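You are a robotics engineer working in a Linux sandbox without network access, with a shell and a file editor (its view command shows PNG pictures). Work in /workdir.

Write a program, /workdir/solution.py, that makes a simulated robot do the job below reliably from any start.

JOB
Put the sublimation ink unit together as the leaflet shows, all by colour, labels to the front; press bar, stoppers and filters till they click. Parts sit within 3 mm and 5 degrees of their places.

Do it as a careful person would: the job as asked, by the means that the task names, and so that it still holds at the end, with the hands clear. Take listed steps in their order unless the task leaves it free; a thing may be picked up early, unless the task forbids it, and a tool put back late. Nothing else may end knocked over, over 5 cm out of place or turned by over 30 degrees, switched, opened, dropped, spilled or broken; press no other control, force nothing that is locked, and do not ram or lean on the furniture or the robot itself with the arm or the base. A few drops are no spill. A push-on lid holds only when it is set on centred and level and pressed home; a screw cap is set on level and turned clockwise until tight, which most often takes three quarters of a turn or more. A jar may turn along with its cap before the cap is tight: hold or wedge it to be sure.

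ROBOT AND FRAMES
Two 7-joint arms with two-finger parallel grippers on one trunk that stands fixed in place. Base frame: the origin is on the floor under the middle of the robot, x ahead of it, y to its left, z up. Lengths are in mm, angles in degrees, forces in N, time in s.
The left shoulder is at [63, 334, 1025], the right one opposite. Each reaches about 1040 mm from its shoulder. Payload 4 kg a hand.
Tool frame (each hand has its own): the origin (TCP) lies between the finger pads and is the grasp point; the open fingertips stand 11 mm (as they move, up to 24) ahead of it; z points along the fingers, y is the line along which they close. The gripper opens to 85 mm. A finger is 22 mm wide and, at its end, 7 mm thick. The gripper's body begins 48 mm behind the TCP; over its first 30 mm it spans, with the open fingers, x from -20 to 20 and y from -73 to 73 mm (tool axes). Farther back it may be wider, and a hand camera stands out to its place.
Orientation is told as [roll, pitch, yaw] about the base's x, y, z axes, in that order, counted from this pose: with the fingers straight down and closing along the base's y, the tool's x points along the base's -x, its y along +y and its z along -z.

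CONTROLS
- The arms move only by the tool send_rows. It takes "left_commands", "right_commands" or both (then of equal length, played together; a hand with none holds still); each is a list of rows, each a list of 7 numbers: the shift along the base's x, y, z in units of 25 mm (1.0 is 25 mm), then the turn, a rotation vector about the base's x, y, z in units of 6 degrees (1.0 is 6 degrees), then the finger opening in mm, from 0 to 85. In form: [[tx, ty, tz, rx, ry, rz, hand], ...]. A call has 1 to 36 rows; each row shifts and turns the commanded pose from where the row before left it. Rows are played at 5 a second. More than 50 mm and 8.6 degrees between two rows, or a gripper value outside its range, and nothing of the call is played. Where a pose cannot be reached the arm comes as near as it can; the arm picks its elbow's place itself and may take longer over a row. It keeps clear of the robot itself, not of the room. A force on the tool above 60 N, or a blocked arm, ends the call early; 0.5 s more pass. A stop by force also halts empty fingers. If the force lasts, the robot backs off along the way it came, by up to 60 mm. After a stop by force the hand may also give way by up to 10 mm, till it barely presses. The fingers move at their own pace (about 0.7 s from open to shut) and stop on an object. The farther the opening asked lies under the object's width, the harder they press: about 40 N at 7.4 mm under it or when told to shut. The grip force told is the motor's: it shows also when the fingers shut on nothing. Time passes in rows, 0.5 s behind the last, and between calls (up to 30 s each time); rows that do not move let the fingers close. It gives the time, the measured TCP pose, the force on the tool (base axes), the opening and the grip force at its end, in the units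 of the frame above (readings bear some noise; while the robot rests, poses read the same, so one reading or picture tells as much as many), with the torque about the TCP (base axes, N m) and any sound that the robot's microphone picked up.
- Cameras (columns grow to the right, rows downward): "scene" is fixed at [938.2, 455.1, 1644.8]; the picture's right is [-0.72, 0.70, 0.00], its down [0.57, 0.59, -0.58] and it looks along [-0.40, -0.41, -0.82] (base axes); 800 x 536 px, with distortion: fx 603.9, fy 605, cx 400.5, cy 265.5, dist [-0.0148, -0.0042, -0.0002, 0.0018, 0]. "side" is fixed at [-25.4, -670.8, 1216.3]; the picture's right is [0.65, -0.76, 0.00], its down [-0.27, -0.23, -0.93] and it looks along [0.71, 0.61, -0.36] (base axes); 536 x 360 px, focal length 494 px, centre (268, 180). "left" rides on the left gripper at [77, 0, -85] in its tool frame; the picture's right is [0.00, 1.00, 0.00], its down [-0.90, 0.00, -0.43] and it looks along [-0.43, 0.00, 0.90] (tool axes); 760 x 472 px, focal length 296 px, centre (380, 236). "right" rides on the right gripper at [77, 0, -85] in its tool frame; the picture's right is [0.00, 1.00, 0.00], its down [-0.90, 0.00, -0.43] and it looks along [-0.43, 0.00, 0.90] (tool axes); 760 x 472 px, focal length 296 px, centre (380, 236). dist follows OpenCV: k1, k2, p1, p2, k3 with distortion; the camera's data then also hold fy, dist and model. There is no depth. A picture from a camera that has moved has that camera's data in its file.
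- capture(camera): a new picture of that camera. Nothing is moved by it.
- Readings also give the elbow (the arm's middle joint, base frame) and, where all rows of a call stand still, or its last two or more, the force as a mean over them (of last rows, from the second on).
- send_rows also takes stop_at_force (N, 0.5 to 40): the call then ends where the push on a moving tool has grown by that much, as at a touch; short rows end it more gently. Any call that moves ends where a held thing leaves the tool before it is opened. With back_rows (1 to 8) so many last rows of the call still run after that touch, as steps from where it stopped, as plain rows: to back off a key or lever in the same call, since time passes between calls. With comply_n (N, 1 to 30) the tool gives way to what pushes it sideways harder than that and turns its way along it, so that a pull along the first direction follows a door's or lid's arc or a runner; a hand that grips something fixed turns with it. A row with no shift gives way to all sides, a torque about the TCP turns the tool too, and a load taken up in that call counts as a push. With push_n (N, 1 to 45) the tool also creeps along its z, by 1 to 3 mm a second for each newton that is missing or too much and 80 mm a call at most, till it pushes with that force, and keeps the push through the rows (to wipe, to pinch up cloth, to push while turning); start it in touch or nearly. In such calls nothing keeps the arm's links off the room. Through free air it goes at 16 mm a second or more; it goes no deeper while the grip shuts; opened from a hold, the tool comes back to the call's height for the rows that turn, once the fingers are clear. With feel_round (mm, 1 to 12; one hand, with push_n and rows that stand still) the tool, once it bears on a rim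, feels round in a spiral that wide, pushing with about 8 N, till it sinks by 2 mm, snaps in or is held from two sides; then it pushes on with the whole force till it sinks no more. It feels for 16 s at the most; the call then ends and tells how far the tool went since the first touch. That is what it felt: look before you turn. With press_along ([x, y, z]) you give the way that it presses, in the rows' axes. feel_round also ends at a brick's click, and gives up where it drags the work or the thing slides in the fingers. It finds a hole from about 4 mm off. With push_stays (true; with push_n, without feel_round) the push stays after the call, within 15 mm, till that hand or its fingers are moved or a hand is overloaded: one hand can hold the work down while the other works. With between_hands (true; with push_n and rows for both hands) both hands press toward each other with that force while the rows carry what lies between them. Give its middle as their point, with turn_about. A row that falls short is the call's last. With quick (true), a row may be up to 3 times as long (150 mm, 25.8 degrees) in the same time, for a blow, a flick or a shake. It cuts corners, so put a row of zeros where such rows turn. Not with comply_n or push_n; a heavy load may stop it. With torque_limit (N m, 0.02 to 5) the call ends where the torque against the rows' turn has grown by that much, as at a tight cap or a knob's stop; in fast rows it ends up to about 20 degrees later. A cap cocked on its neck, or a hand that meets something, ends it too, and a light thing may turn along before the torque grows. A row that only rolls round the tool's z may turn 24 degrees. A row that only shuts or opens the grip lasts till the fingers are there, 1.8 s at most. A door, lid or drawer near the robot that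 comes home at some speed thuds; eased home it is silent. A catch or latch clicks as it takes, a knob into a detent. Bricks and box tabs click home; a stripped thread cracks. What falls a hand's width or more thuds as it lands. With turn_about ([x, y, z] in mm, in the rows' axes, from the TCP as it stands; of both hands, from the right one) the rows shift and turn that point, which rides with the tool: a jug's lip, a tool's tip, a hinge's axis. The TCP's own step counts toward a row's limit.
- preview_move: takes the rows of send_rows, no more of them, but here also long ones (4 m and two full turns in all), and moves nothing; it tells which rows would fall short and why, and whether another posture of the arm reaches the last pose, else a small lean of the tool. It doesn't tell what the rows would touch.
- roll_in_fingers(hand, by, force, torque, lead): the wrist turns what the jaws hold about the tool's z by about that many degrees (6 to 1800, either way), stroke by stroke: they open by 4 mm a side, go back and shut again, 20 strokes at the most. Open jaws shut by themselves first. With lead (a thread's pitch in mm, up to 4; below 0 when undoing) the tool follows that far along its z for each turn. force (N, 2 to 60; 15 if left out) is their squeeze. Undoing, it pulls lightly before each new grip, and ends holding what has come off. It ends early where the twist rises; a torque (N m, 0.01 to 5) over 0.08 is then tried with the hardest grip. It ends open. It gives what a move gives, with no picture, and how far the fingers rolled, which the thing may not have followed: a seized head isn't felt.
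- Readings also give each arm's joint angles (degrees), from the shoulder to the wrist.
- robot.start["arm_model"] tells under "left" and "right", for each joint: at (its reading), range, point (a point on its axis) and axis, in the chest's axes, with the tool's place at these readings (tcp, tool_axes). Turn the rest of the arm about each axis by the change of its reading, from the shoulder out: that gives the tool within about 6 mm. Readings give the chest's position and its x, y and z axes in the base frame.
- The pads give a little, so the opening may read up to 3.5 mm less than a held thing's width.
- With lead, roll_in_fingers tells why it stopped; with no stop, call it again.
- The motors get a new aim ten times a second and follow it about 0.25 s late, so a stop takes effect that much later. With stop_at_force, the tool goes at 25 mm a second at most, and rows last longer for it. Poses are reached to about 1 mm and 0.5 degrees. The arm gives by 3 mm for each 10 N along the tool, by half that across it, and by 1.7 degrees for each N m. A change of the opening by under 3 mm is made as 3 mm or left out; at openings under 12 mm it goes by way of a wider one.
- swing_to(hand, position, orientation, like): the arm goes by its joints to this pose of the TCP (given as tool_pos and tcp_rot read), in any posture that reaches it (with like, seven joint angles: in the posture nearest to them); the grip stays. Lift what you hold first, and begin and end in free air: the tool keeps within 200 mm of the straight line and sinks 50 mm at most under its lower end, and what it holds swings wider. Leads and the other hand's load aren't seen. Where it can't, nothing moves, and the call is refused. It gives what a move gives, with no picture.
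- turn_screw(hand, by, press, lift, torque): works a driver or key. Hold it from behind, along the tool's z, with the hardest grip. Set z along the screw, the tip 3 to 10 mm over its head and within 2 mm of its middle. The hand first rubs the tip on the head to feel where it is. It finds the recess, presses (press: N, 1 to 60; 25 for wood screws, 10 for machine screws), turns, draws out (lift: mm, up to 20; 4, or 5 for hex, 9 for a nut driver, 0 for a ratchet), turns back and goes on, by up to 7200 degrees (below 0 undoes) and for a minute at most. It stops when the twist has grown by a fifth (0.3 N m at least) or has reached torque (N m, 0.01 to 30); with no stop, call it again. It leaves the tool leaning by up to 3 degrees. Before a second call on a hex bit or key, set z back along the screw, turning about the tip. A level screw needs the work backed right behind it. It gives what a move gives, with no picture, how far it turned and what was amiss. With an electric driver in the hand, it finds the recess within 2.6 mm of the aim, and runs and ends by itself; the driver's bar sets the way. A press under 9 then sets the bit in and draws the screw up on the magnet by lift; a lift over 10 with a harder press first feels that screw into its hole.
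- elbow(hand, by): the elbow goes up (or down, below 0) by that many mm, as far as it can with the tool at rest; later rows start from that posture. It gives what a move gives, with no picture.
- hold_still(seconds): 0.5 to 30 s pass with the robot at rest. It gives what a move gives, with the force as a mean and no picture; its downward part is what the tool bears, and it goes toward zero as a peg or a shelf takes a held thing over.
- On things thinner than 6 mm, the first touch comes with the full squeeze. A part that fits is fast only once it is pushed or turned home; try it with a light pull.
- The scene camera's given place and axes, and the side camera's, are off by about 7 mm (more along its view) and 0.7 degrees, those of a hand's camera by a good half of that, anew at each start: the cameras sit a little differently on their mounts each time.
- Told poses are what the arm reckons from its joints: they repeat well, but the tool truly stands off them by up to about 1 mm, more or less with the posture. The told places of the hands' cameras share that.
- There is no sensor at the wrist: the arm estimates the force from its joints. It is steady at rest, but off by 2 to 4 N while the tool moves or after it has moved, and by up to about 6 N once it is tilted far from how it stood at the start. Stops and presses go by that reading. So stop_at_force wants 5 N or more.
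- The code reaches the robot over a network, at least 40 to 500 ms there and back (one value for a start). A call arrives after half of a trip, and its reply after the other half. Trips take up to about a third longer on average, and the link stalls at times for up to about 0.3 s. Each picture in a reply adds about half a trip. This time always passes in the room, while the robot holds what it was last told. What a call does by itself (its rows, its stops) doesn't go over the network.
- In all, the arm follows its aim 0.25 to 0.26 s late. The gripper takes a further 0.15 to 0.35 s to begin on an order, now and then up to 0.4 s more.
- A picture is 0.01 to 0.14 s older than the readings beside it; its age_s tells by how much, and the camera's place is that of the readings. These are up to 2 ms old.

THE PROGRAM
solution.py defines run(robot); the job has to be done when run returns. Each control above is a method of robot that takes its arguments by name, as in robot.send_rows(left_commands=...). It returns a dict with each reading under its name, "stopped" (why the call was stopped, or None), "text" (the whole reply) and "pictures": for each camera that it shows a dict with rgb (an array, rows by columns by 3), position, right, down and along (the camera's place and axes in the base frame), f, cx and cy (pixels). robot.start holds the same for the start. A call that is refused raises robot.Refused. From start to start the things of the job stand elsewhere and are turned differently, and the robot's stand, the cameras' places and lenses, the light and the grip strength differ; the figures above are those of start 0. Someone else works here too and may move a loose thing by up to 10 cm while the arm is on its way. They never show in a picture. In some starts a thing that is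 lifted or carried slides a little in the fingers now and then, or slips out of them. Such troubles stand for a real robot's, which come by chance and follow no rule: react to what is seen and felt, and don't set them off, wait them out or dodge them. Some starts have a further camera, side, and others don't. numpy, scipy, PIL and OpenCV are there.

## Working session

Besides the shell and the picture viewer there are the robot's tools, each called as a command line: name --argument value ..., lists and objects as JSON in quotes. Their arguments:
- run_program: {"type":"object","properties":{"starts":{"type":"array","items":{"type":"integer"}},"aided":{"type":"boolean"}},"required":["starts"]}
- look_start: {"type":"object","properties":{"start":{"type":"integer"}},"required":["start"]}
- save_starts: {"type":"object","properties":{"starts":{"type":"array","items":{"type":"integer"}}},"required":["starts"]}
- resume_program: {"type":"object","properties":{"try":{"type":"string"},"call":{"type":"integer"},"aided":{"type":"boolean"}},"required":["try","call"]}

Start 0 reads:
clock: 0.0
left_tool_pos: [518.5, 352.1, 1058.1]
left_tcp_rot: [0.0, -0.1, -0.1]
left_contact_force: [0.0, 0.0, 0.0]
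left_torque: [0.0, 0.0, 0.0]
left_finger_gap: 85.1
left_finger_force: 0.0
left_joint angles: [36.8, 30.3, 67.2, 80.2, -27.8, 87.3, -151.3]
left_elbow: [239.9, 207.2, 1385.0]
right_tool_pos: [450.5, -90.3, 1076.6]
right_tcp_rot: [0.1, 0.0, 0.2]
right_contact_force: [0.0, 0.0, 0.0]
right_torque: [0.0, 0.0, 0.0]
right_finger_gap: 85.1
right_finger_force: 0.1
right_joint angles: [16.2, 22.0, -23.3, 75.3, 8.5, 84.3, 141.4]
right_elbow: [210.9, -292.0, 1416.0]
chest position: [0.0, 0.0, 1024.7]
chest axes: [[1.0, -0.0002, 0.0], [0.0002, 1.0, 0.0], [0.0, 0.0, 1.0]]
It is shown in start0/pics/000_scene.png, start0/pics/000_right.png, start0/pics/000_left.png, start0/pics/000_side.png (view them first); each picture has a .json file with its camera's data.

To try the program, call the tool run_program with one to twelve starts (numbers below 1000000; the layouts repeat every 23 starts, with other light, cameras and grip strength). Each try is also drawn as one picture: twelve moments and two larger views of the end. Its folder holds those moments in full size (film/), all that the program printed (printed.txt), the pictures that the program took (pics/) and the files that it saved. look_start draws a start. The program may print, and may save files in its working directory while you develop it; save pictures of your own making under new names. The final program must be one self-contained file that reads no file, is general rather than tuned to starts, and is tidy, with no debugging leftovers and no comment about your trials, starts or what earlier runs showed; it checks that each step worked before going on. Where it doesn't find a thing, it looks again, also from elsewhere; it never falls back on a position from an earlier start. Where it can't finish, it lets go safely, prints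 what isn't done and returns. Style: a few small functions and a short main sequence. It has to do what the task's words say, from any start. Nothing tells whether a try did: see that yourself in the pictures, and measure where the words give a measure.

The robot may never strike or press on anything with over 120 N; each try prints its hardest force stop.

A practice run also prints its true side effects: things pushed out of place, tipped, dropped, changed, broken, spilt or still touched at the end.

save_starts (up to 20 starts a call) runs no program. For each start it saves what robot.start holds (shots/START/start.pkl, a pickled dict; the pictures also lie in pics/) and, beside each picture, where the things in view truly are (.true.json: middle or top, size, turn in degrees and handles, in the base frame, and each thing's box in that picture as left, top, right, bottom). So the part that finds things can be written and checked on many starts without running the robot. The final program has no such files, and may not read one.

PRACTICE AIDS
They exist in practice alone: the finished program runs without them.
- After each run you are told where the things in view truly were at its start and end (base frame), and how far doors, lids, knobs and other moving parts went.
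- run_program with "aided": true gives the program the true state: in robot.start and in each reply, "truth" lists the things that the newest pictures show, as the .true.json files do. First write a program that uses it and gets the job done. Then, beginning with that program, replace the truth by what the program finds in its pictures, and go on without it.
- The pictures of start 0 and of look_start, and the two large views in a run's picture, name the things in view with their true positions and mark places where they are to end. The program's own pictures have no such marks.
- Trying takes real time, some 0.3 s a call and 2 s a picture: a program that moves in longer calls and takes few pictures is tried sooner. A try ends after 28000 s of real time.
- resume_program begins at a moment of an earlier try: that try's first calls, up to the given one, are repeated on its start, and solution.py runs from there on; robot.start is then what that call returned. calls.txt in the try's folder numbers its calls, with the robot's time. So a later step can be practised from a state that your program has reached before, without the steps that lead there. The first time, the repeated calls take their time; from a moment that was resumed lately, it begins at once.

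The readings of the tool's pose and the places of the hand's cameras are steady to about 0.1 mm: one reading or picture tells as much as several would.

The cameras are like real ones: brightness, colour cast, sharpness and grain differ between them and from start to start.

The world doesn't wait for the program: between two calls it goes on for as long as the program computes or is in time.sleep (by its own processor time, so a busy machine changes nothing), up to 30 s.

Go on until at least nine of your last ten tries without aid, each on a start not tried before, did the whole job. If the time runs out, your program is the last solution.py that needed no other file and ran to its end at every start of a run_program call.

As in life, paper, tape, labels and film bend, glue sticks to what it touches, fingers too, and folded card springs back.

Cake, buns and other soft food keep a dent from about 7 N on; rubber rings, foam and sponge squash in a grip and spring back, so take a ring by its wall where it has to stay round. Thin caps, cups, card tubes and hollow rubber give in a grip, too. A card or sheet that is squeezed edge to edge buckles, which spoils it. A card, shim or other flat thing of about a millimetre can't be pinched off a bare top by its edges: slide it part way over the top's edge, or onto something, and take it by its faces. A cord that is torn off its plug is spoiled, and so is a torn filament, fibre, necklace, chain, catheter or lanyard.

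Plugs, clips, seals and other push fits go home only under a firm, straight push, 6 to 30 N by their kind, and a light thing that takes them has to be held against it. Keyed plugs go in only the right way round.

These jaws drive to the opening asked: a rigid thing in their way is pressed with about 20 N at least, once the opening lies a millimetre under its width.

```bash
cd /workdir; ls -laR . | head -50; cat start0/pics/*.json; nproc; free -g; python3 -V
```

```text
.:
total 16
drwxr-xr-x  4 agent agent 4096 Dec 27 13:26 .
drwxr-xr-x 22 root  root  4096 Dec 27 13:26 ..
drwxr-xr-x  2 agent agent 4096 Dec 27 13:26 pics
drwxr-xr-x  3 agent agent 4096 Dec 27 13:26 start0

./pics:
total 8
drwxr-xr-x 2 agent agent 4096 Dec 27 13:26 .
drwxr-xr-x 4 agent agent 4096 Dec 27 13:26 ..

./start0:
total 12
drwxr-xr-x 3 agent agent 4096 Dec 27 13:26 .
drwxr-xr-x 4 agent agent 4096 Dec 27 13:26 ..
drwxr-xr-x 2 agent agent 4096 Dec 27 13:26 pics

./start0/pics:
total 1992
drwxr-xr-x 2 agent agent   4096 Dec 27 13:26 .
drwxr-xr-x 3 agent agent   4096 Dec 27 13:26 ..
-rw-r--r-- 1 agent agent    194 Jan  1  1970 000_left.json
-rw-r--r-- 1 agent agent 454257 Jan  1  1970 000_left.png
-rw-r--r-- 1 agent agent    193 Jan  1  1970 000_right.json
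-rw-r--r-- 1 agent agent 522916 Jan  1  1970 000_right.png
-rw-r--r-- 1 agent agent    276 Jan  1  1970 000_scene.json
-rw-r--r-- 1 agent agent 698850 Jan  1  1970 000_scene.png
-rw-r--r-- 1 agent agent    193 Jan  1  1970 000_side.json
-rw-r--r-- 1 agent agent 331940 Jan  1  1970 000_side.png
{"position": [441.5, 352.5, 1141.7], "right": [0.0015, 1.0, 0.0002], "down": [0.9022, -0.0015, 0.4312], "along": [0.4312, -0.0004, -0.9022], "f": 295.5, "cx": 380.0, "cy": 236.0, "age_s": 0.022}{"position": [374.7, -90.0, 1161.4], "right": [-0.0029, 1.0, 0.0016], "down": [0.9025, 0.0019, 0.4307], "along": [0.4307, 0.0028, -0.9025], "f": 295.5, "cx": 380.0, "cy": 236.0, "age_s": 0.038}{"position": [938.2, 455.1, 1644.8], "right": [-0.7187, 0.6953, 0.0], "down": [0.5684, 0.5875, -0.5759], "along": [-0.4005, -0.4139, -0.8175], "f": 603.9, "cx": 400.5, "cy": 265.5, "fy": 605.0, "dist": [-0.0148, -0.0042, -0.0002, 0.0018, 0], "model": "radial", "age_s": 0.014}{"position": [-25.4, -670.8, 1216.3], "right": [0.65, -0.7599, 0.0], "down": [-0.2713, -0.232, -0.9341], "along": [0.7099, 0.6072, -0.357], "f": 494.5, "cx": 268.0, "cy": 180.0, "age_s": 0.021}2
               total        used        free      shared  buff/cache   available
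Mem:               3           0           3           0           0           3
Swap:              0           0           0
Python 3.13.15
```

View /workdir/start0/pics/000_scene.png

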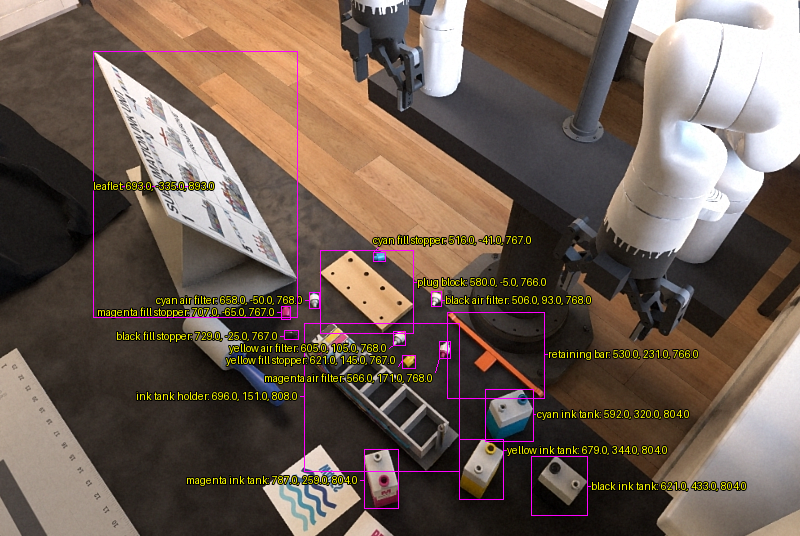

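View /workdir/start0/pics/000_right.png

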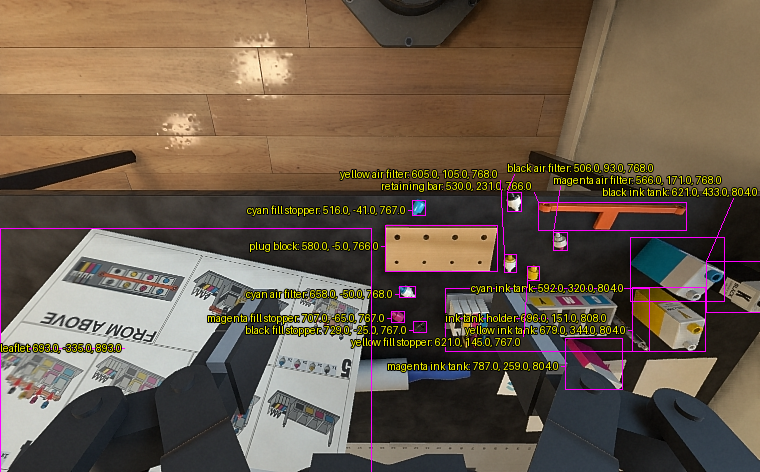

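View /workdir/start0/pics/000_left.png

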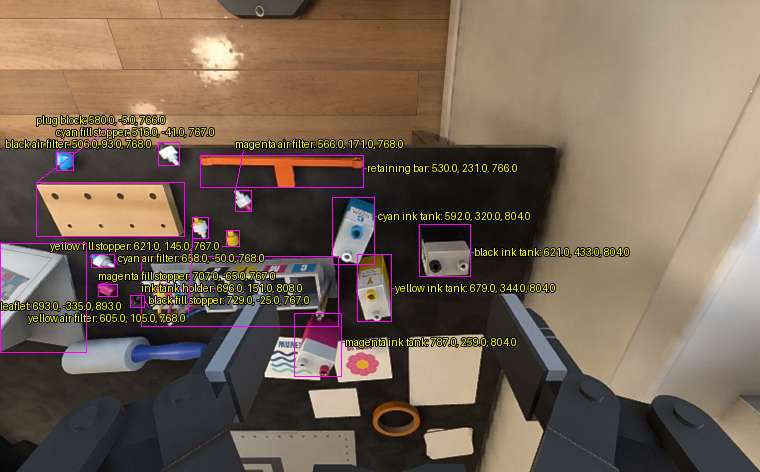

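View /workdir/start0/pics/000_side.png

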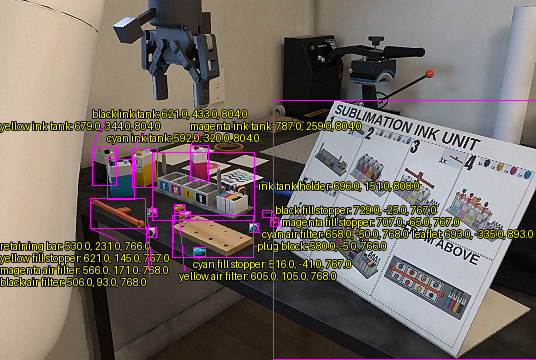

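save_starts --starts '[0,1,2,3,4,5,6,7,8,9,10,11]'

```text
shots/0: start.pkl, pics/000_scene.true.json, pics/000_right.true.json, pics/000_left.true.json, pics/000_side.true.json
shots/1: start.pkl, pics/000_scene.true.json, pics/000_right.true.json, pics/000_left.true.json, pics/000_side.true.json
shots/2: start.pkl, pics/000_scene.true.json, pics/000_right.true.json, pics/000_left.true.json, pics/000_side.true.json
shots/3: start.pkl, pics/000_scene.true.json, pics/000_right.true.json, pics/000_left.true.json, pics/000_side.true.json
shots/4: start.pkl, pics/000_scene.true.json, pics/000_right.true.json, pics/000_left.true.json, pics/000_side.true.json
shots/5: start.pkl, pics/000_scene.true.json, pics/000_right.true.json, pics/000_left.true.json, pics/000_side.true.json
shots/6: start.pkl, pics/000_scene.true.json, pics/000_right.true.json, pics/000_left.true.json, pics/000_side.true.json
shots/7: start.pkl, pics/000_scene.true.json, pics/000_right.true.json, pics/000_left.true.json, pics/000_side.true.json
shots/8: start.pkl, pics/000_scene.true.json, pics/000_right.true.json, pics/000_left.true.json, pics/000_side.true.json
shots/9: start.pkl, pics/000_scene.true.json, pics/000_right.true.json, pics/000_left.true.json, pics/000_side.true.json
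shots/10: start.pkl, pics/000_scene.true.json, pics/000_right.true.json, pics/000_left.true.json, pics/000_side.true.json
shots/11: start.pkl, pics/000_scene.true.json, pics/000_right.true.json, pics/000_left.true.json, pics/000_side.true.json
```

look_start --start 1

```text
clock: 0.0
left_tool_pos: [418.1, 190.6, 1111.0]
left_tcp_rot: [0.1, 0.0, 0.0]
left_contact_force: [0.0, 0.0, 0.0]
left_torque: [0.0, 0.0, 0.0]
left_finger_gap: 85.2
left_finger_force: 0.0
left_joint angles: [-24.7, 19.6, -65.2, 82.3, 17.8, 89.3, 140.5]
left_elbow: [179.8, 395.1, 1423.0]
right_tool_pos: [486.2, -242.8, 1046.4]
right_tcp_rot: [0.0, -0.1, 0.0]
right_contact_force: [0.0, 0.0, 0.0]
right_torque: [0.0, 0.0, 0.0]
right_finger_gap: 85.2
right_finger_force: 0.0
right_joint angles: [-25.5, 28.0, -58.8, 83.7, 23.9, 81.6, 146.3]
right_elbow: [229.9, -421.0, 1399.0]
chest position: [0.1, 0.1, 1024.9]
chest axes: [[1.0, -0.0002, 0.0], [0.0002, 1.0, 0.0], [0.0, 0.0, 1.0]]
pictures: runs/002_start1/pics/000_scene.png, runs/002_start1/pics/000_right.png, runs/002_start1/pics/000_left.png, runs/002_start1/pics/000_side.png
```

```bash
cd /workdir; cat shots/0/pics/000_scene.true.json; echo; python3 -c "
import pickle
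d=pickle.load(open('shots/0/start.pkl','rb'))
for k,v in d.items():
    if k=='pictures':
        for c,p in v.items(): print(c,{a:(b.shape if a=='rgb' else b) for a,b in p.items()})
    else: print(k,repr(v))
"; pip list 2>/dev/null
```

```text
{"time_s": 0.0, "things": [{"name": "ink tank holder", "centre": [696.0, 151.0, 808.0], "size": [268.0, 74.0, 96.0], "yaw": -88.0, "tilt": 0, "foot_top_z": [760.0, 856.0], "box": [304, 323, 459, 471]}, {"name": "cyan ink tank", "centre": [592.0, 320.0, 804.0], "size": [34.0, 50.0, 88.0], "yaw": -112.0, "tilt": 0, "foot_top_z": [760.0, 848.0], "box": [485, 389, 533, 441]}, {"name": "magenta ink tank", "centre": [787.0, 259.0, 804.0], "size": [34.0, 50.0, 88.0], "yaw": 152.0, "tilt": 0, "foot_top_z": [760.0, 848.0], "box": [364, 449, 398, 508]}, {"name": "yellow ink tank", "centre": [679.0, 344.0, 804.0], "size": [34.0, 50.0, 88.0], "yaw": -78.0, "tilt": 0, "foot_top_z": [760.0, 848.0], "box": [459, 439, 503, 499]}, {"name": "black ink tank", "centre": [621.0, 433.0, 804.0], "size": [34.0, 50.0, 88.0], "yaw": 3.0, "tilt": 0, "foot_top_z": [760.0, 848.0], "box": [531, 456, 587, 515]}, {"name": "retaining bar", "centre": [530.0, 231.0, 766.0], "size": [201.0, 15.0, 38.0], "yaw": 89.0, "tilt": 99, "foot_top_z": [756.0, 776.0], "box": [447, 312, 544, 398]}, {"name": "cyan fill stopper", "centre": [516.0, -41.0, 767.0], "size": [14.0, 14.0, 20.0], "yaw": -27.0, "tilt": 90, "foot_top_z": [760.0, 774.0], "box": [373, 252, 385, 261]}, {"name": "magenta fill stopper", "centre": [707.0, -65.0, 767.0], "size": [14.0, 14.0, 20.0], "yaw": -127.0, "tilt": 90, "foot_top_z": [760.0, 774.0], "box": [281, 306, 290, 319]}, {"name": "yellow fill stopper", "centre": [621.0, 145.0, 767.0], "size": [14.0, 14.0, 20.0], "yaw": -179.0, "tilt": 90, "foot_top_z":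 [760.0, 774.0], "box": [402, 355, 415, 368]}, {"name": "black fill stopper", "centre": [729.0, -25.0, 767.0], "size": [14.0, 14.0, 20.0], "yaw": 136.0, "tilt": 90, "foot_top_z": [760.0, 774.0], "box": [284, 330, 298, 339]}, {"name": "cyan air filter", "centre": [658.0, -50.0, 768.0], "size": [17.0, 17.0, 30.0], "yaw": 55.0, "tilt": 90, "foot_top_z": [760.0, 777.0], "box": [309, 292, 319, 308]}, {"name": "magenta air filter", "centre": [566.0, 171.0, 768.0], "size": [17.0, 17.0, 30.0], "yaw": -153.0, "tilt": 90, "foot_top_z": [760.0, 777.0], "box": [439, 341, 450, 358]}, {"name": "yellow air filter", "centre": [605.0, 105.0, 768.0], "size": [17.0, 17.0, 30.0], "yaw": 8.0, "tilt": 90, "foot_top_z": [760.0, 777.0], "box": [393, 331, 405, 345]}, {"name": "black air filter", "centre": [506.0, 93.0, 768.0], "size": [17.0, 17.0, 30.0], "yaw": 27.0, "tilt": 90, "foot_top_z": [760.0, 777.0], "box": [431, 291, 441, 306]}, {"name": "plug block", "centre": [580.0, -5.0, 766.0], "size": [160.0, 72.0, 12.0], "yaw": -90.0, "tilt": 0, "foot_top_z": [760.0, 772.0], "box": [320, 250, 413, 333]}, {"name": "leaflet", "centre": [693.0, -335.0, 893.0], "size": [420.0, 193.0, 265.0], "yaw": -104.0, "tilt": 0, "foot_top_z": [760.0, 1025.0], "box": [93, 51, 297, 317]}]}
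stopped None
text 'clock: 0.0\nleft_tool_pos: [518.5, 352.1, 1058.1]\nleft_tcp_rot: [0.0, -0.1, -0.1]\nleft_contact_force: [0.0, 0.0, 0.0]\nleft_torque: [0.0, 0.0, 0.0]\nleft_finger_gap: 85.1\nleft_finger_force: 0.0\nleft_joint angles: [36.8, 30.3, 67.2, 80.2, -27.8, 87.3, -151.3]\nleft_elbow: [239.9, 207.2, 1385.0]\nright_tool_pos: [450.5, -90.3, 1076.6]\nright_tcp_rot: [0.1, 0.0, 0.2]\nright_contact_force: [0.0, 0.0, 0.0]\nright_torque: [0.0, 0.0, 0.0]\nright_finger_gap: 85.1\nright_finger_force: 0.1\nright_joint angles: [16.2, 22.0, -23.3, 75.3, 8.5, 84.3, 141.4]\nright_elbow: [210.9, -292.0, 1416.0]\nchest position: [0.0, 0.0, 1024.7]\nchest axes: [[1.0, -0.0002, 0.0], [0.0002, 1.0, 0.0], [0.0, 0.0, 1.0]]'
clock 0.0
left_tool_pos [518.5, 352.1, 1058.1]
left_tcp_rot [0.0, -0.1, -0.1]
left_contact_force [0.0, 0.0, 0.0]
left_torque [0.0, 0.0, 0.0]
left_finger_gap 85.1
left_finger_force 0.0
left_joint angles [36.8, 30.3, 67.2, 80.2, -27.8, 87.3, -151.3]
left_elbow [239.9, 207.2, 1385.0]
right_tool_pos [450.5, -90.3, 1076.6]
right_tcp_rot [0.1, 0.0, 0.2]
right_contact_force [0.0, 0.0, 0.0]
right_torque [0.0, 0.0, 0.0]
right_finger_gap 85.1
right_finger_force 0.1
right_joint angles [16.2, 22.0, -23.3, 75.3, 8.5, 84.3, 141.4]
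right_elbow [210.9, -292.0, 1416.0]
chest position [0.0, 0.0, 1024.7]
chest axes [[1.0, -0.0002, 0.0], [0.0002, 1.0, 0.0], [0.0, 0.0, 1.0]]
scene {'position': array([ 938.2,  455.1, 1644.8]), 'right': array([-0.7187,  0.6953,  0.    ]), 'down': array([ 0.5684,  0.5875, -0.5759]), 'along': array([-0.4005, -0.4139, -0.8175]), 'f': 603.9, 'cx': 400.5, 'cy': 265.5, 'fy': 605.0, 'dist': array([-0.0148, -0.0042, -0.0002,  0.0018,  0.    ]), 'model': 'radial', 'age_s': 0.014, 'rgb': (536, 800, 3)}
right {'position': array([ 374.7,  -90. , 1161.4]), 'right': array([-0.0029,  1.    ,  0.0016]), 'down': array([0.9025, 0.0019, 0.4307]), 'along': array([ 0.4307,  0.0028, -0.9025]), 'f': 295.5, 'cx': 380.0, 'cy': 236.0, 'age_s': 0.038, 'rgb': (472, 760, 3)}
left {'position': array([ 441.5,  352.5, 1141.7]), 'right': array([1.5e-03, 1.0e+00, 2.0e-04]), 'down': array([ 0.9022, -0.0015,  0.4312]), 'along': array([ 4.312e-01, -4.000e-04, -9.022e-01]), 'f': 295.5, 'cx': 380.0, 'cy': 236.0, 'age_s': 0.022, 'rgb': (472, 760, 3)}
side {'position': array([ -25.4, -670.8, 1216.3]), 'right': array([ 0.65  , -0.7599,  0.    ]), 'down': array([-0.2713, -0.232 , -0.9341]), 'along': array([ 0.7099,  0.6072, -0.357 ]), 'f': 494.5, 'cx': 268.0, 'cy': 180.0, 'age_s': 0.021, 'rgb': (360, 536, 3)}
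arm_model {'left': {'at': [36.8, 30.32, 67.16, 80.21, -27.75, 87.29, -151.35], 'range': [[-175.0, 175.0], [-126.0, 126.0], [-175.0, 175.0], [2.0, 145.0], [-175.0, 175.0], [-117.0, 117.0], [-175.0, 175.0]], 'point': [[60.0, 330.0, -128.4], [63.2, 334.3, 0.0], [152.1, 275.8, 181.6], [239.7, 207.1, 360.2], [425.1, 301.7, 347.6], [518.1, 352.2, 342.7], [518.3, 352.1, 175.3]], 'axis': [[0.0, 0.0, -1.0], [0.5991, 0.8007, 0.0], [0.4042, -0.3024, 0.8632], [-0.4044, 0.7874, 0.4652], [0.8772, 0.4778, -0.0463], [-0.4784, 0.8782, 0.0001], [0.0009, 0.0005, -1.0]], 'slides': [False, False, False, False, False, False, False], 'tcp': [518.5, 352.2, 33.2], 'tool_axes': [[-1.0, 0.0013, -0.0009], [0.0013, 1.0, 0.0005], [0.0009, 0.0005, -1.0]]}, 'right': {'at': [16.24, 22.01, -23.27, 75.28, 8.48, 84.33, 141.36], 'range': [[-175.0, 175.0], [-126.0, 126.0], [-175.0, 175.0], [2.0, 145.0], [-175.0, 175.0], [-117.0, 117.0], [-175.0, 175.0]], 'point': [[60.0, -330.0, -128.4], [61.5, -335.2, 0.0], [139.0, -319.2, 195.0], [210.8, -292.2, 391.0], [368.6, -157.2, 371.7], [450.6, -91.0, 361.3], [450.6, -90.5, 193.9]], 'axis': [[0.0, 0.0, 1.0], [-0.2797, 0.9601, 0.0], [-0.3599, -0.1048, -0.9271], [-0.6085, 0.7796, 0.1481], [-0.7755, -0.6238, 0.0974], [-0.6267, 0.7793, 0.0014], [-0.0002, -0.002, 1.0]], 'slides': [False, False, False, False, False, False, False], 'tcp': [450.6, -90.2, 51.8], 'tool_axes': [[-1.0, -0.0029, -0.0002], [-0.0029, 1.0, 0.002], [0.0002, 0.002, -1.0]]}}
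```

View /workdir/runs/002_start1/pics/000_scene.png

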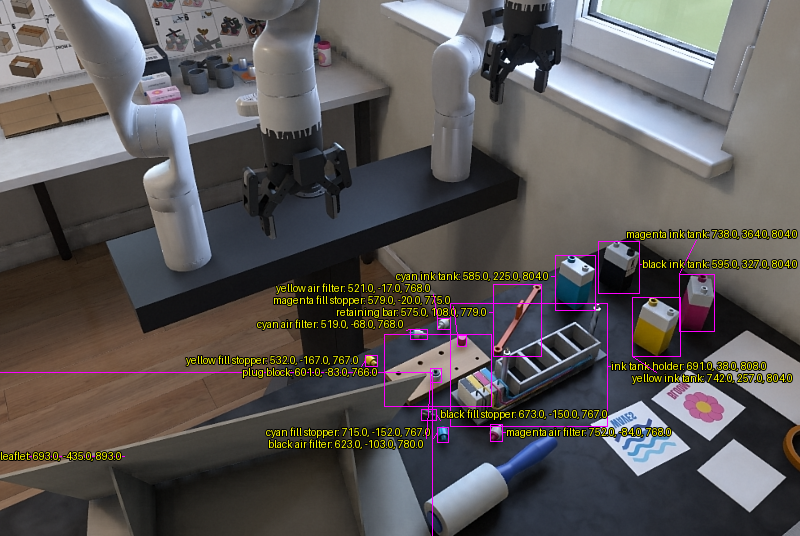

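save_starts --starts '[12,13,14,15,16,17,18,19,20,21,22]'

```text
shots/12: start.pkl, pics/000_scene.true.json, pics/000_right.true.json, pics/000_left.true.json, pics/000_side.true.json
shots/13: start.pkl, pics/000_scene.true.json, pics/000_right.true.json, pics/000_left.true.json, pics/000_side.true.json
shots/14: start.pkl, pics/000_scene.true.json, pics/000_right.true.json, pics/000_left.true.json, pics/000_side.true.json
shots/15: start.pkl, pics/000_scene.true.json, pics/000_right.true.json, pics/000_left.true.json, pics/000_side.true.json
shots/16: start.pkl, pics/000_scene.true.json, pics/000_right.true.json, pics/000_left.true.json, pics/000_side.true.json
shots/17: start.pkl, pics/000_scene.true.json, pics/000_right.true.json, pics/000_left.true.json, pics/000_side.true.json
shots/18: start.pkl, pics/000_scene.true.json, pics/000_right.true.json, pics/000_left.true.json, pics/000_side.true.json
shots/19: start.pkl, pics/000_scene.true.json, pics/000_right.true.json, pics/000_left.true.json, pics/000_side.true.json
shots/20: start.pkl, pics/000_scene.true.json, pics/000_right.true.json, pics/000_left.true.json, pics/000_side.true.json
shots/21: start.pkl, pics/000_scene.true.json, pics/000_right.true.json, pics/000_left.true.json, pics/000_side.true.json
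shots/22: start.pkl, pics/000_scene.true.json, pics/000_right.true.json, pics/000_left.true.json, pics/000_side.true.json
```

```bash
cd /workdir; cat > tab.py <<'E'
import json,glob,pickle
for s in range(23):
    T={}
    for f in glob.glob(f'shots/{s}/pics/*.true.json'):
        for t in json.load(open(f))['things']: T[t['name']]=t
    d=pickle.load(open(f'shots/{s}/start.pkl','rb'))
    print('==',s,list(d['pictures']),d['left_tool_pos'],d['right_tool_pos'],d['pictures']['scene']['position'],d['pictures']['left']['f'],d['pictures']['left']['rgb'].shape)
    print('; '.join(f"{''.join(w[0] for w in n.split()) if 'black' not in n else 'k'+''.join(w[0] for w in n.split()[1:])} {[int(v) for v in t['centre']]} y{int(t['yaw'])} t{t['tilt']}" for n,t in T.items()))
E
python3 tab.py
```

```text
== 0 ['scene', 'right', 'left', 'side'] [518.5, 352.1, 1058.1] [450.5, -90.3, 1076.6] [ 938.2  455.1 1644.8] 295.5 (472, 760, 3)
ith [696, 151, 808] y-88 t0; cit [592, 320, 804] y-112 t0; mit [787, 259, 804] y152 t0; yit [679, 344, 804] y-78 t0; kit [621, 433, 804] y3 t0; rb [530, 231, 766] y89 t99; cfs [516, -41, 767] y-27 t90; mfs [707, -65, 767] y-127 t90; yfs [621, 145, 767] y-179 t90; kfs [729, -25, 767] y136 t90; caf [658, -50, 768] y55 t90; maf [566, 171, 768] y-153 t90; yaf [605, 105, 768] y8 t90; kaf [506, 93, 768] y27 t90; pb [580, -5, 766] y-90 t0; l [693, -335, 893] y-104 t0
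== 1 ['scene', 'right', 'left', 'side'] [418.1, 190.6, 1111.0] [486.2, -242.8, 1046.4] [1185.7 -520.4 1528.6] 295.5 (472, 760, 3)
ith [691, 38, 808] y-90 t0; cit [585, 225, 804] y-86 t0; mit [738, 364, 804] y-138 t0; yit [742, 257, 804] y-81 t0; kit [595, 327, 804] y96 t0; rb [575, 108, 779] y-62 t0; cfs [715, -152, 767] y-28 t90; mfs [579, -20, 775] y-89 t0; yfs [532, -167, 767] y11 t90; kfs [673, -150, 767] y40 t90; caf [519, -68, 768] y50 t90; maf [752, -84, 768] y117 t90; yaf [521, -17, 768] y-72 t90; kaf [623, -103, 780] y-89 t0; l [693, -435, 893] y-104 t0; pb [601, -83, 766] y-89 t0
== 2 ['scene', 'right', 'left', 'side'] [415.9, 195.9, 1077.5] [520.9, -156.5, 1023.8] [1219.8 -159.9 1615.6] 295.5 (472, 760, 3)
ith [691, 138, 808] y-90 t0; cit [572, 328, 804] y-81 t0; mit [718, 397, 804] y-124 t0; yit [720, 324, 804] y77 t0; kit [617, 448, 804] y-52 t0; rb [575, 208, 779] y-62 t0; cfs [754, -56, 767] y-37 t90; mfs [516, 327, 767] y15 t90; yfs [517, -5, 767] y-33 t90; kfs [761, 47, 767] y168 t90; caf [611, 27, 780] y-92 t0; maf [701, -55, 768] y-83 t90; yaf [517, -151, 768] y129 t90; kaf [655, -40, 768] y-99 t90; l [693, -335, 893] y-104 t0; pb [589, 6, 766] y-92 t0
== 3 ['scene', 'right', 'left', 'side'] [515.3, 314.3, 1030.8] [446.9, -108.8, 1047.1] [ 287.2   34.3 1829.5] 295.5 (472, 760, 3)
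ith [783, 89, 808] y91 t0; cit [584, 73, 804] y52 t0; mit [605, 437, 804] y119 t0; yit [698, 245, 804] y-76 t0; kit [806, 339, 804] y24 t0; rb [568, 251, 766] y-89 t99; cfs [724, -78, 767] y-75 t90; mfs [645, 222, 767] y76 t90; yfs [691, 177, 767] y-19 t90; kfs [670, 130, 767] y-91 t90; caf [562, -56, 768] y172 t90; maf [704, -7, 768] y161 t90; yaf [697, 80, 768] y-111 t90; kaf [627, 168, 768] y-167 t90; pb [630, -55, 766] y-90 t0; l [743, -385, 893] y-104 t0
== 4 ['scene', 'right', 'left', 'side'] [499.4, 215.1, 1058.8] [430.3, -161.0, 1084.4] [ 978.6 -601.1 1614.7] 295.5 (472, 760, 3)
ith [784, 37, 808] y-93 t0; cit [603, 246, 804] y-72 t0; mit [781, 354, 804] y-105 t0; yit [746, 231, 804] y-21 t0; kit [630, 322, 804] y7 t0; rb [636, 103, 779] y-68 t0; cfs [609, -126, 775] y-90 t0; mfs [707, -68, 767] y32 t90; yfs [570, -108, 767] y12 t90; kfs [565, -176, 767] y110 t90; caf [570, -77, 768] y43 t90; maf [740, -163, 768] y138 t90; yaf [651, -42, 780] y-90 t0; kaf [693, -161, 768] y107 t90; pb [630, -105, 766] y-90 t0
== 5 ['scene', 'right', 'left', 'side'] [417.4, 192.6, 1083.9] [428.9, -164.7, 1094.1] [ 203.3 -771.8 1476.7] 295.5 (472, 760, 3)
ith [749, 52, 808] y-87 t0; cit [659, 226, 804] y-95 t0; mit [716, 290, 804] y-32 t0; yit [730, 225, 804] y-87 t0; kit [696, 366, 804] y60 t0; rb [625, 108, 779] y-62 t0; cfs [569, -123, 767] y92 t90; mfs [574, -70, 767] y-91 t90; yfs [702, -159, 767] y90 t90; kfs [751, -124, 767] y-62 t90; caf [651, -84, 780] y-90 t0; maf [705, -124, 768] y-141 t90; yaf [562, -15, 768] y139 t90; kaf [651, -126, 780] y-90 t0; pb [630, -105, 766] y-90 t0
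== 6 ['scene', 'right', 'left', 'side'] [405.5, 217.3, 1107.0] [449.0, -98.7, 1058.1] [1118.5  -68.  1642.3] 295.5 (472, 760, 3)
ith [641, 138, 808] y-90 t0; cit [515, 347, 804] y-65 t0; mit [514, 469, 804] y-55 t0; yit [652, 340, 804] y-92 t0; kit [606, 427, 804] y-25 t0; rb [523, 213, 779] y-61 t0; cfs [509, -26, 775] y-90 t0; mfs [469, -156, 767] y-122 t90; yfs [704, 59, 767] y-86 t90; kfs [705, -65, 767] y-11 t90; caf [705, 137, 768] y108 t90; maf [461, -19, 768] y79 t90; yaf [624, -41, 768] y-177 t90; kaf [460, -75, 769] y14 t61; pb [530, -5, 766] y-90 t0; l [643, -335, 893] y-104 t0
== 7 ['scene', 'right', 'left', 'side'] [422.6, 181.3, 1101.0] [445.9, -112.7, 1066.0] [1199.2  341.9 2001.7] 295.5 (472, 760, 3)
ith [691, 88, 808] y-90 t0; cit [604, 309, 804] y-91 t0; mit [706, 410, 804] y7 t0; yit [686, 285, 804] y14 t0; kit [775, 185, 804] y124 t0; rb [580, 156, 779] y-66 t0; cfs [744, -79, 767] y-80 t90; mfs [551, 308, 767] y155 t90; yfs [516, -113, 767] y66 t90; kfs [559, -34, 775] y-90 t0; caf [520, -166, 768] y-29 t90; maf [652, -90, 768] y-54 t90; yaf [699, -87, 768] y3 t90; kaf [514, -68, 768] y105 t90; pb [580, -55, 766] y-90 t0; l [693, -385, 893] y-104 t0
== 8 ['scene', 'right', 'left', 'side'] [411.8, 204.8, 1088.4] [506.0, -198.3, 1027.5] [1087.8  172.1 1676.5] 295.5 (472, 760, 3)
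ith [691, 88, 808] y-90 t0; cit [595, 237, 804] y166 t0; mit [778, 297, 804] y-47 t0; yit [663, 277, 804] y35 t0; kit [555, 313, 804] y-36 t0; rb [507, 145, 765] y-77 t101; cfs [734, -72, 767] y-5 t90; mfs [519, -105, 767] y76 t90; yfs [516, -18, 767] y-154 t90; kfs [754, 171, 767] y-9 t90; caf [519, -176, 768] y8 t90; maf [601, -118, 780] y-90 t0; yaf [743, -125, 768] y-92 t90; kaf [669, -99, 768] y110 t90; pb [580, -55, 766] y-90 t0; l [693, -385, 893] y-104 t0
== 9 ['scene', 'right', 'left', 'side'] [507.0, 368.9, 1038.6] [454.6, -65.4, 1094.2] [  24.     9.8 1493.4] 295.5 (472, 760, 3)
ith [635, 153, 808] y-92 t0; cit [517, 345, 804] y-76 t0; mit [723, 256, 804] y152 t0; yit [600, 355, 804] y-117 t0; kit [710, 471, 804] y-98 t0; rb [527, 211, 779] y-66 t0; cfs [663, -57, 767] y110 t90; mfs [472, -123, 767] y143 t90; yfs [461, 67, 767] y144 t90; kfs [610, -72, 767] y-18 t90; caf [690, -8, 768] y11 t90; maf [466, 15, 768] y-117 t90; yaf [662, 343, 768] y7 t90; kaf [551, -26, 780] y-90 t0; pb [530, -5, 766] y-90 t0; l [643, -335, 893] y-104 t0
== 10 ['scene', 'right', 'left', 'side'] [446.8, 309.8, 1060.3] [452.9, -76.7, 1099.7] [ -95.3 -328.9 1551. ] 295.5 (472, 760, 3)
ith [697, 169, 808] y-90 t0; cit [616, 346, 804] y-83 t0; mit [614, 455, 804] y-25 t0; yit [739, 351, 804] y-134 t0; kit [544, 424, 804] y-82 t0; rb [577, 200, 779] y-65 t0; cfs [516, -46, 767] y24 t90; mfs [559, 58, 775] y-90 t0; yfs [512, 73, 767] y116 t90; kfs [559, 16, 775] y-90 t0; caf [647, -8, 768] y68 t90; maf [655, -71, 768] y3 t90; yaf [601, 58, 780] y-90 t0; kaf [723, -62, 768] y165 t90; pb [580, -5, 766] y-90 t0; l [687, -330, 893] y-106 t0
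== 11 ['scene', 'right', 'left', 'side'] [489.8, 235.1, 1025.7] [524.9, -139.9, 1013.8] [1025.8 -312.6 1710. ] 295.5 (472, 760, 3)
ith [722, 154, 808] y-80 t0; cit [582, 355, 804] y-89 t0; mit [752, 482, 804] y-25 t0; yit [701, 355, 804] y-34 t0; kit [582, 432, 804] y64 t0; rb [584, 204, 779] y-55 t0; cfs [667, -19, 767] y-167 t90; mfs [640, -66, 767] y-110 t90; yfs [517, -141, 767] y-113 t90; kfs [511, -103, 767] y180 t90; caf [518, -46, 768] y49 t90; maf [601, -68, 780] y-90 t0; yaf [681, -82, 768] y-121 t90; kaf [745, -74, 768] y-24 t90; pb [580, -5, 766] y-90 t0; l [693, -335, 893] y-104 t0
== 12 ['scene', 'right', 'left', 'side'] [478.7, 257.1, 1022.9] [490.6, -233.9, 1054.7] [ 896.3 -797.  1426.6] 295.5 (472, 760, 3)
ith [703, 42, 808] y-90 t0; cit [573, 245, 804] y-110 t0; mit [695, 306, 804] y87 t0; yit [717, 235, 804] y164 t0; kit [635, 394, 804] y110 t0; rb [575, 108, 779] y-62 t0; cfs [559, -126, 775] y-90 t0; mfs [753, -120, 767] y136 t90; yfs [512, -107, 767] y108 t90; kfs [512, -72, 767] y-122 t90; caf [515, -36, 768] y-111 t90; maf [705, -136, 768] y38 t90; yaf [601, -42, 780] y-90 t0; kaf [601, -126, 780] y-90 t0; pb [580, -105, 766] y-90 t0; l [693, -435, 893] y-104 t0
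== 13 ['scene', 'right', 'left', 'side'] [405.9, 216.6, 1092.3] [512.5, -181.0, 1020.1] [1027.7 -338.6 1729.4] 295.5 (472, 760, 3)
ith [691, 38, 808] y-90 t0; cit [628, 243, 804] y-90 t0; mit [589, 307, 804] y-179 t0; yit [700, 249, 804] y146 t0; kit [634, 416, 804] y80 t0; rb [575, 102, 779] y-62 t0; cfs [751, 19, 767] y85 t90; mfs [734, -166, 767] y71 t90; yfs [516, -88, 767] y134 t90; kfs [570, -82, 775] y-96 t0; caf [671, -163, 768] y131 t90; maf [746, -123, 768] y-93 t90; yaf [514, -182, 768] y67 t90; kaf [607, -129, 780] y-96 t0; pb [588, -105, 766] y-96 t0; l [696, -437, 893] y-103 t0
== 14 ['scene', 'right', 'left', 'side'] [467.5, 277.8, 1074.0] [429.0, -165.6, 1065.9] [1023.9 -465.9 1598.4] 295.5 (472, 760, 3)
ith [665, 110, 808] y-87 t0; cit [509, 301, 804] y33 t0; mit [563, 408, 804] y3 t0; yit [598, 309, 804] y64 t0; kit [707, 329, 804] y-82 t0; rb [543, 140, 779] y-66 t0; cfs [683, -110, 767] y71 t90; mfs [694, -59, 767] y78 t90; yfs [459, -112, 767] y4 t90; kfs [529, -35, 775] y-91 t0; caf [624, -62, 768] y-156 t90; maf [569, -120, 780] y-91 t0; yaf [572, 6, 780] y-91 t0; kaf [468, 70, 768] y107 t90; pb [549, -57, 766] y-91 t0; l [635, -378, 893] y-100 t0
== 15 ['scene', 'right', 'left', 'side'] [462.7, 286.4, 1073.0] [375.4, -30.8, 1108.3] [1067.6  161.6 1642. ] 295.5 (472, 760, 3)
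ith [675, 123, 808] y-89 t0; cit [516, 295, 804] y-96 t0; mit [535, 381, 804] y20 t0; yit [691, 307, 804] y171 t0; kit [610, 384, 804] y-143 t0; rb [464, 148, 766] y-105 t99; cfs [509, -76, 775] y-90 t0; mfs [475, -206, 767] y77 t90; yfs [703, -48, 767] y35 t90; kfs [538, 161, 767] y71 t90; caf [624, -46, 768] y-4 t90; maf [622, -132, 768] y4 t90; yaf [581, 276, 768] y18 t90; kaf [466, -24, 768] y-8 t90; pb [530, -55, 766] y-90 t0
== 16 ['scene', 'right', 'left', 'side'] [473.3, 268.0, 1063.5] [510.6, -185.4, 1009.7] [1067.3  240.8 1636.5] 295.5 (472, 760, 3)
ith [691, 38, 808] y-90 t0; cit [549, 253, 804] y30 t0; mit [782, 143, 804] y-62 t0; yit [715, 241, 804] y-111 t0; kit [644, 342, 804] y172 t0; rb [529, 105, 766] y-113 t99; cfs [525, -106, 767] y92 t90; mfs [559, -42, 775] y-90 t0; yfs [615, 96, 767] y89 t90; kfs [559, -84, 775] y-90 t0; caf [734, -134, 768] y77 t90; maf [517, -178, 768] y141 t90; yaf [753, 26, 768] y146 t90; kaf [682, -146, 768] y38 t90; pb [580, -105, 766] y-90 t0; l [693, -435, 893] y-104 t0
== 17 ['scene', 'right', 'left', 'side'] [399.5, 227.2, 1112.2] [433.9, -152.0, 1083.6] [1240.3 -605.4 1849.7] 295.5 (472, 760, 3)
ith [707, 71, 808] y-98 t0; cit [559, 280, 804] y-99 t0; mit [652, 418, 804] y13 t0; yit [731, 262, 804] y-87 t0; kit [734, 370, 804] y-65 t0; rb [575, 158, 779] y-62 t0; cfs [528, -173, 767] y-50 t90; mfs [715, -127, 767] y-150 t90; yfs [674, -97, 767] y-158 t90; kfs [517, 7, 767] y163 t90; caf [654, -134, 768] y179 t90; maf [512, 42, 768] y-131 t90; yaf [601, 8, 780] y-90 t0; kaf [513, -58, 768] y-63 t90; pb [580, -55, 766] y-90 t0; l [693, -385, 893] y-104 t0
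== 18 ['scene', 'right', 'left', 'side'] [407.9, 213.2, 1103.7] [509.2, -189.0, 1028.7] [1345.8 -276.5 1410.1] 295.5 (472, 760, 3)
ith [691, 38, 808] y-90 t0; cit [553, 244, 804] y-88 t0; mit [649, 402, 804] y-108 t0; yit [695, 235, 804] y-84 t0; kit [782, 172, 804] y-37 t0; rb [575, 108, 779] y-62 t0; cfs [518, -151, 767] y89 t90; mfs [702, -181, 767] y9 t90; yfs [745, -148, 767] y124 t90; kfs [512, -14, 767] y24 t90; caf [609, -72, 780] y-95 t0; maf [602, -156, 780] y-95 t0; yaf [752, -28, 768] y163 t90; kaf [660, -151, 768] y119 t90; pb [586, -91, 766] y-95 t0; l [693, -435, 893] y-104 t0
== 19 ['scene', 'right', 'left', 'side'] [435.1, 147.9, 1059.4] [510.9, -186.3, 1014.0] [1182.2  -38.3 1641.1] 295.5 (472, 760, 3)
ith [651, 52, 808] y-88 t0; cit [493, 231, 804] y-89 t0; mit [620, 390, 804] y-178 t0; yit [686, 238, 804] y-89 t0; kit [536, 312, 804] y155 t0; rb [529, 96, 779] y-61 t0; cfs [703, -132, 767] y-178 t90; mfs [595, -116, 767] y-63 t90; yfs [635, -130, 767] y-116 t90; kfs [598, -173, 767] y-180 t90; caf [464, -245, 768] y124 t90; maf [551, -168, 780] y-90 t0; yaf [551, -42, 780] y-90 t0; kaf [468, -55, 768] y-84 t90; pb [530, -105, 766] y-90 t0; l [643, -435, 893] y-104 t0
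== 20 ['scene', 'right', 'left', 'side'] [420.3, 187.6, 1094.6] [512.4, -181.3, 1015.3] [1190.9  313.2 1491.8] 295.5 (472, 760, 3)
ith [771, 43, 808] y-92 t0; cit [622, 230, 804] y-73 t0; mit [733, 324, 804] y170 t0; yit [727, 236, 804] y-86 t0; kit [622, 324, 804] y-129 t0; rb [625, 108, 779] y-62 t0; cfs [553, -103, 767] y-173 t90; mfs [615, -24, 775] y-89 t0; yfs [777, -144, 767] y52 t90; kfs [615, -66, 775] y-89 t0; caf [657, -65, 780] y-89 t0; maf [659, -149, 780] y-89 t0; yaf [568, -18, 768] y-57 t90; kaf [718, -155, 768] y92 t90; pb [637, -86, 766] y-89 t0; l [743, -435, 893] y-104 t0
== 21 ['scene', 'right', 'left', 'side'] [493.7, 226.2, 1060.2] [481.7, -251.9, 1074.4] [1013.5  302.5 1647.1] 295.5 (472, 760, 3)
ith [687, 39, 808] y-91 t0; cit [573, 249, 804] y-105 t0; mit [548, 333, 804] y14 t0; yit [651, 246, 804] y-41 t0; kit [784, 106, 804] y-94 t0; rb [575, 108, 779] y-62 t0; cfs [559, -126, 775] y-90 t0; mfs [520, -221, 767] y39 t90; yfs [516, -116, 767] y46 t90; kfs [751, -26, 767] y151 t90; caf [721, -161, 768] y62 t90; maf [651, -165, 768] y-160 t90; yaf [502, -159, 768] y145 t90; kaf [601, -126, 780] y-90 t0; pb [580, -105, 766] y-90 t0; l [693, -435, 893] y-104 t0
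== 22 ['scene', 'right', 'left', 'side'] [500.4, 210.3, 1029.2] [430.3, -160.7, 1105.4] [1246.9  -37.5 1599.8] 295.5 (472, 760, 3)
ith [691, 38, 808] y-90 t0; cit [588, 259, 804] y-106 t0; mit [785, 52, 804] y-176 t0; yit [747, 227, 804] y106 t0; kit [762, 373, 804] y80 t0; rb [579, 114, 779] y-60 t0; cfs [514, -123, 767] y-130 t90; mfs [508, -10, 767] y-81 t90; yfs [559, -166, 775] y-90 t0; kfs [752, 115, 767] y78 t90; caf [520, -59, 768] y-68 t90; maf [717, -168, 768] y4 t90; yaf [644, -137, 768] y-97 t90; kaf [601, -124, 780] y-90 t0; pb [581, -103, 766] y-90 t0
```

```bash
cd /workdir; mkdir -p v; cat > crop.py <<'E'
import sys,cv2
f,x0,y0,x1,y1,s=sys.argv[1],*map(int,sys.argv[2:7])
im=cv2.imread(f)[y0:y1,x0:x1]
cv2.imwrite(sys.argv[7] if len(sys.argv)>7 else 'v/c.png',cv2.resize(im,None,fx=s,fy=s,interpolation=cv2.INTER_CUBIC))
E
ls shots/0/pics; python3 crop.py shots/0/pics/000_side.png 270 90 536 360 4 v/a.png;python3 crop.py shots/0/pics/000_scene.png 270 230 600 530 4 v/b.png
```

```text
000_left.json
000_left.png
000_left.true.json
000_right.json
000_right.png
000_right.true.json
000_scene.json
000_scene.png
000_scene.true.json
000_side.json
000_side.png
000_side.true.json
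```

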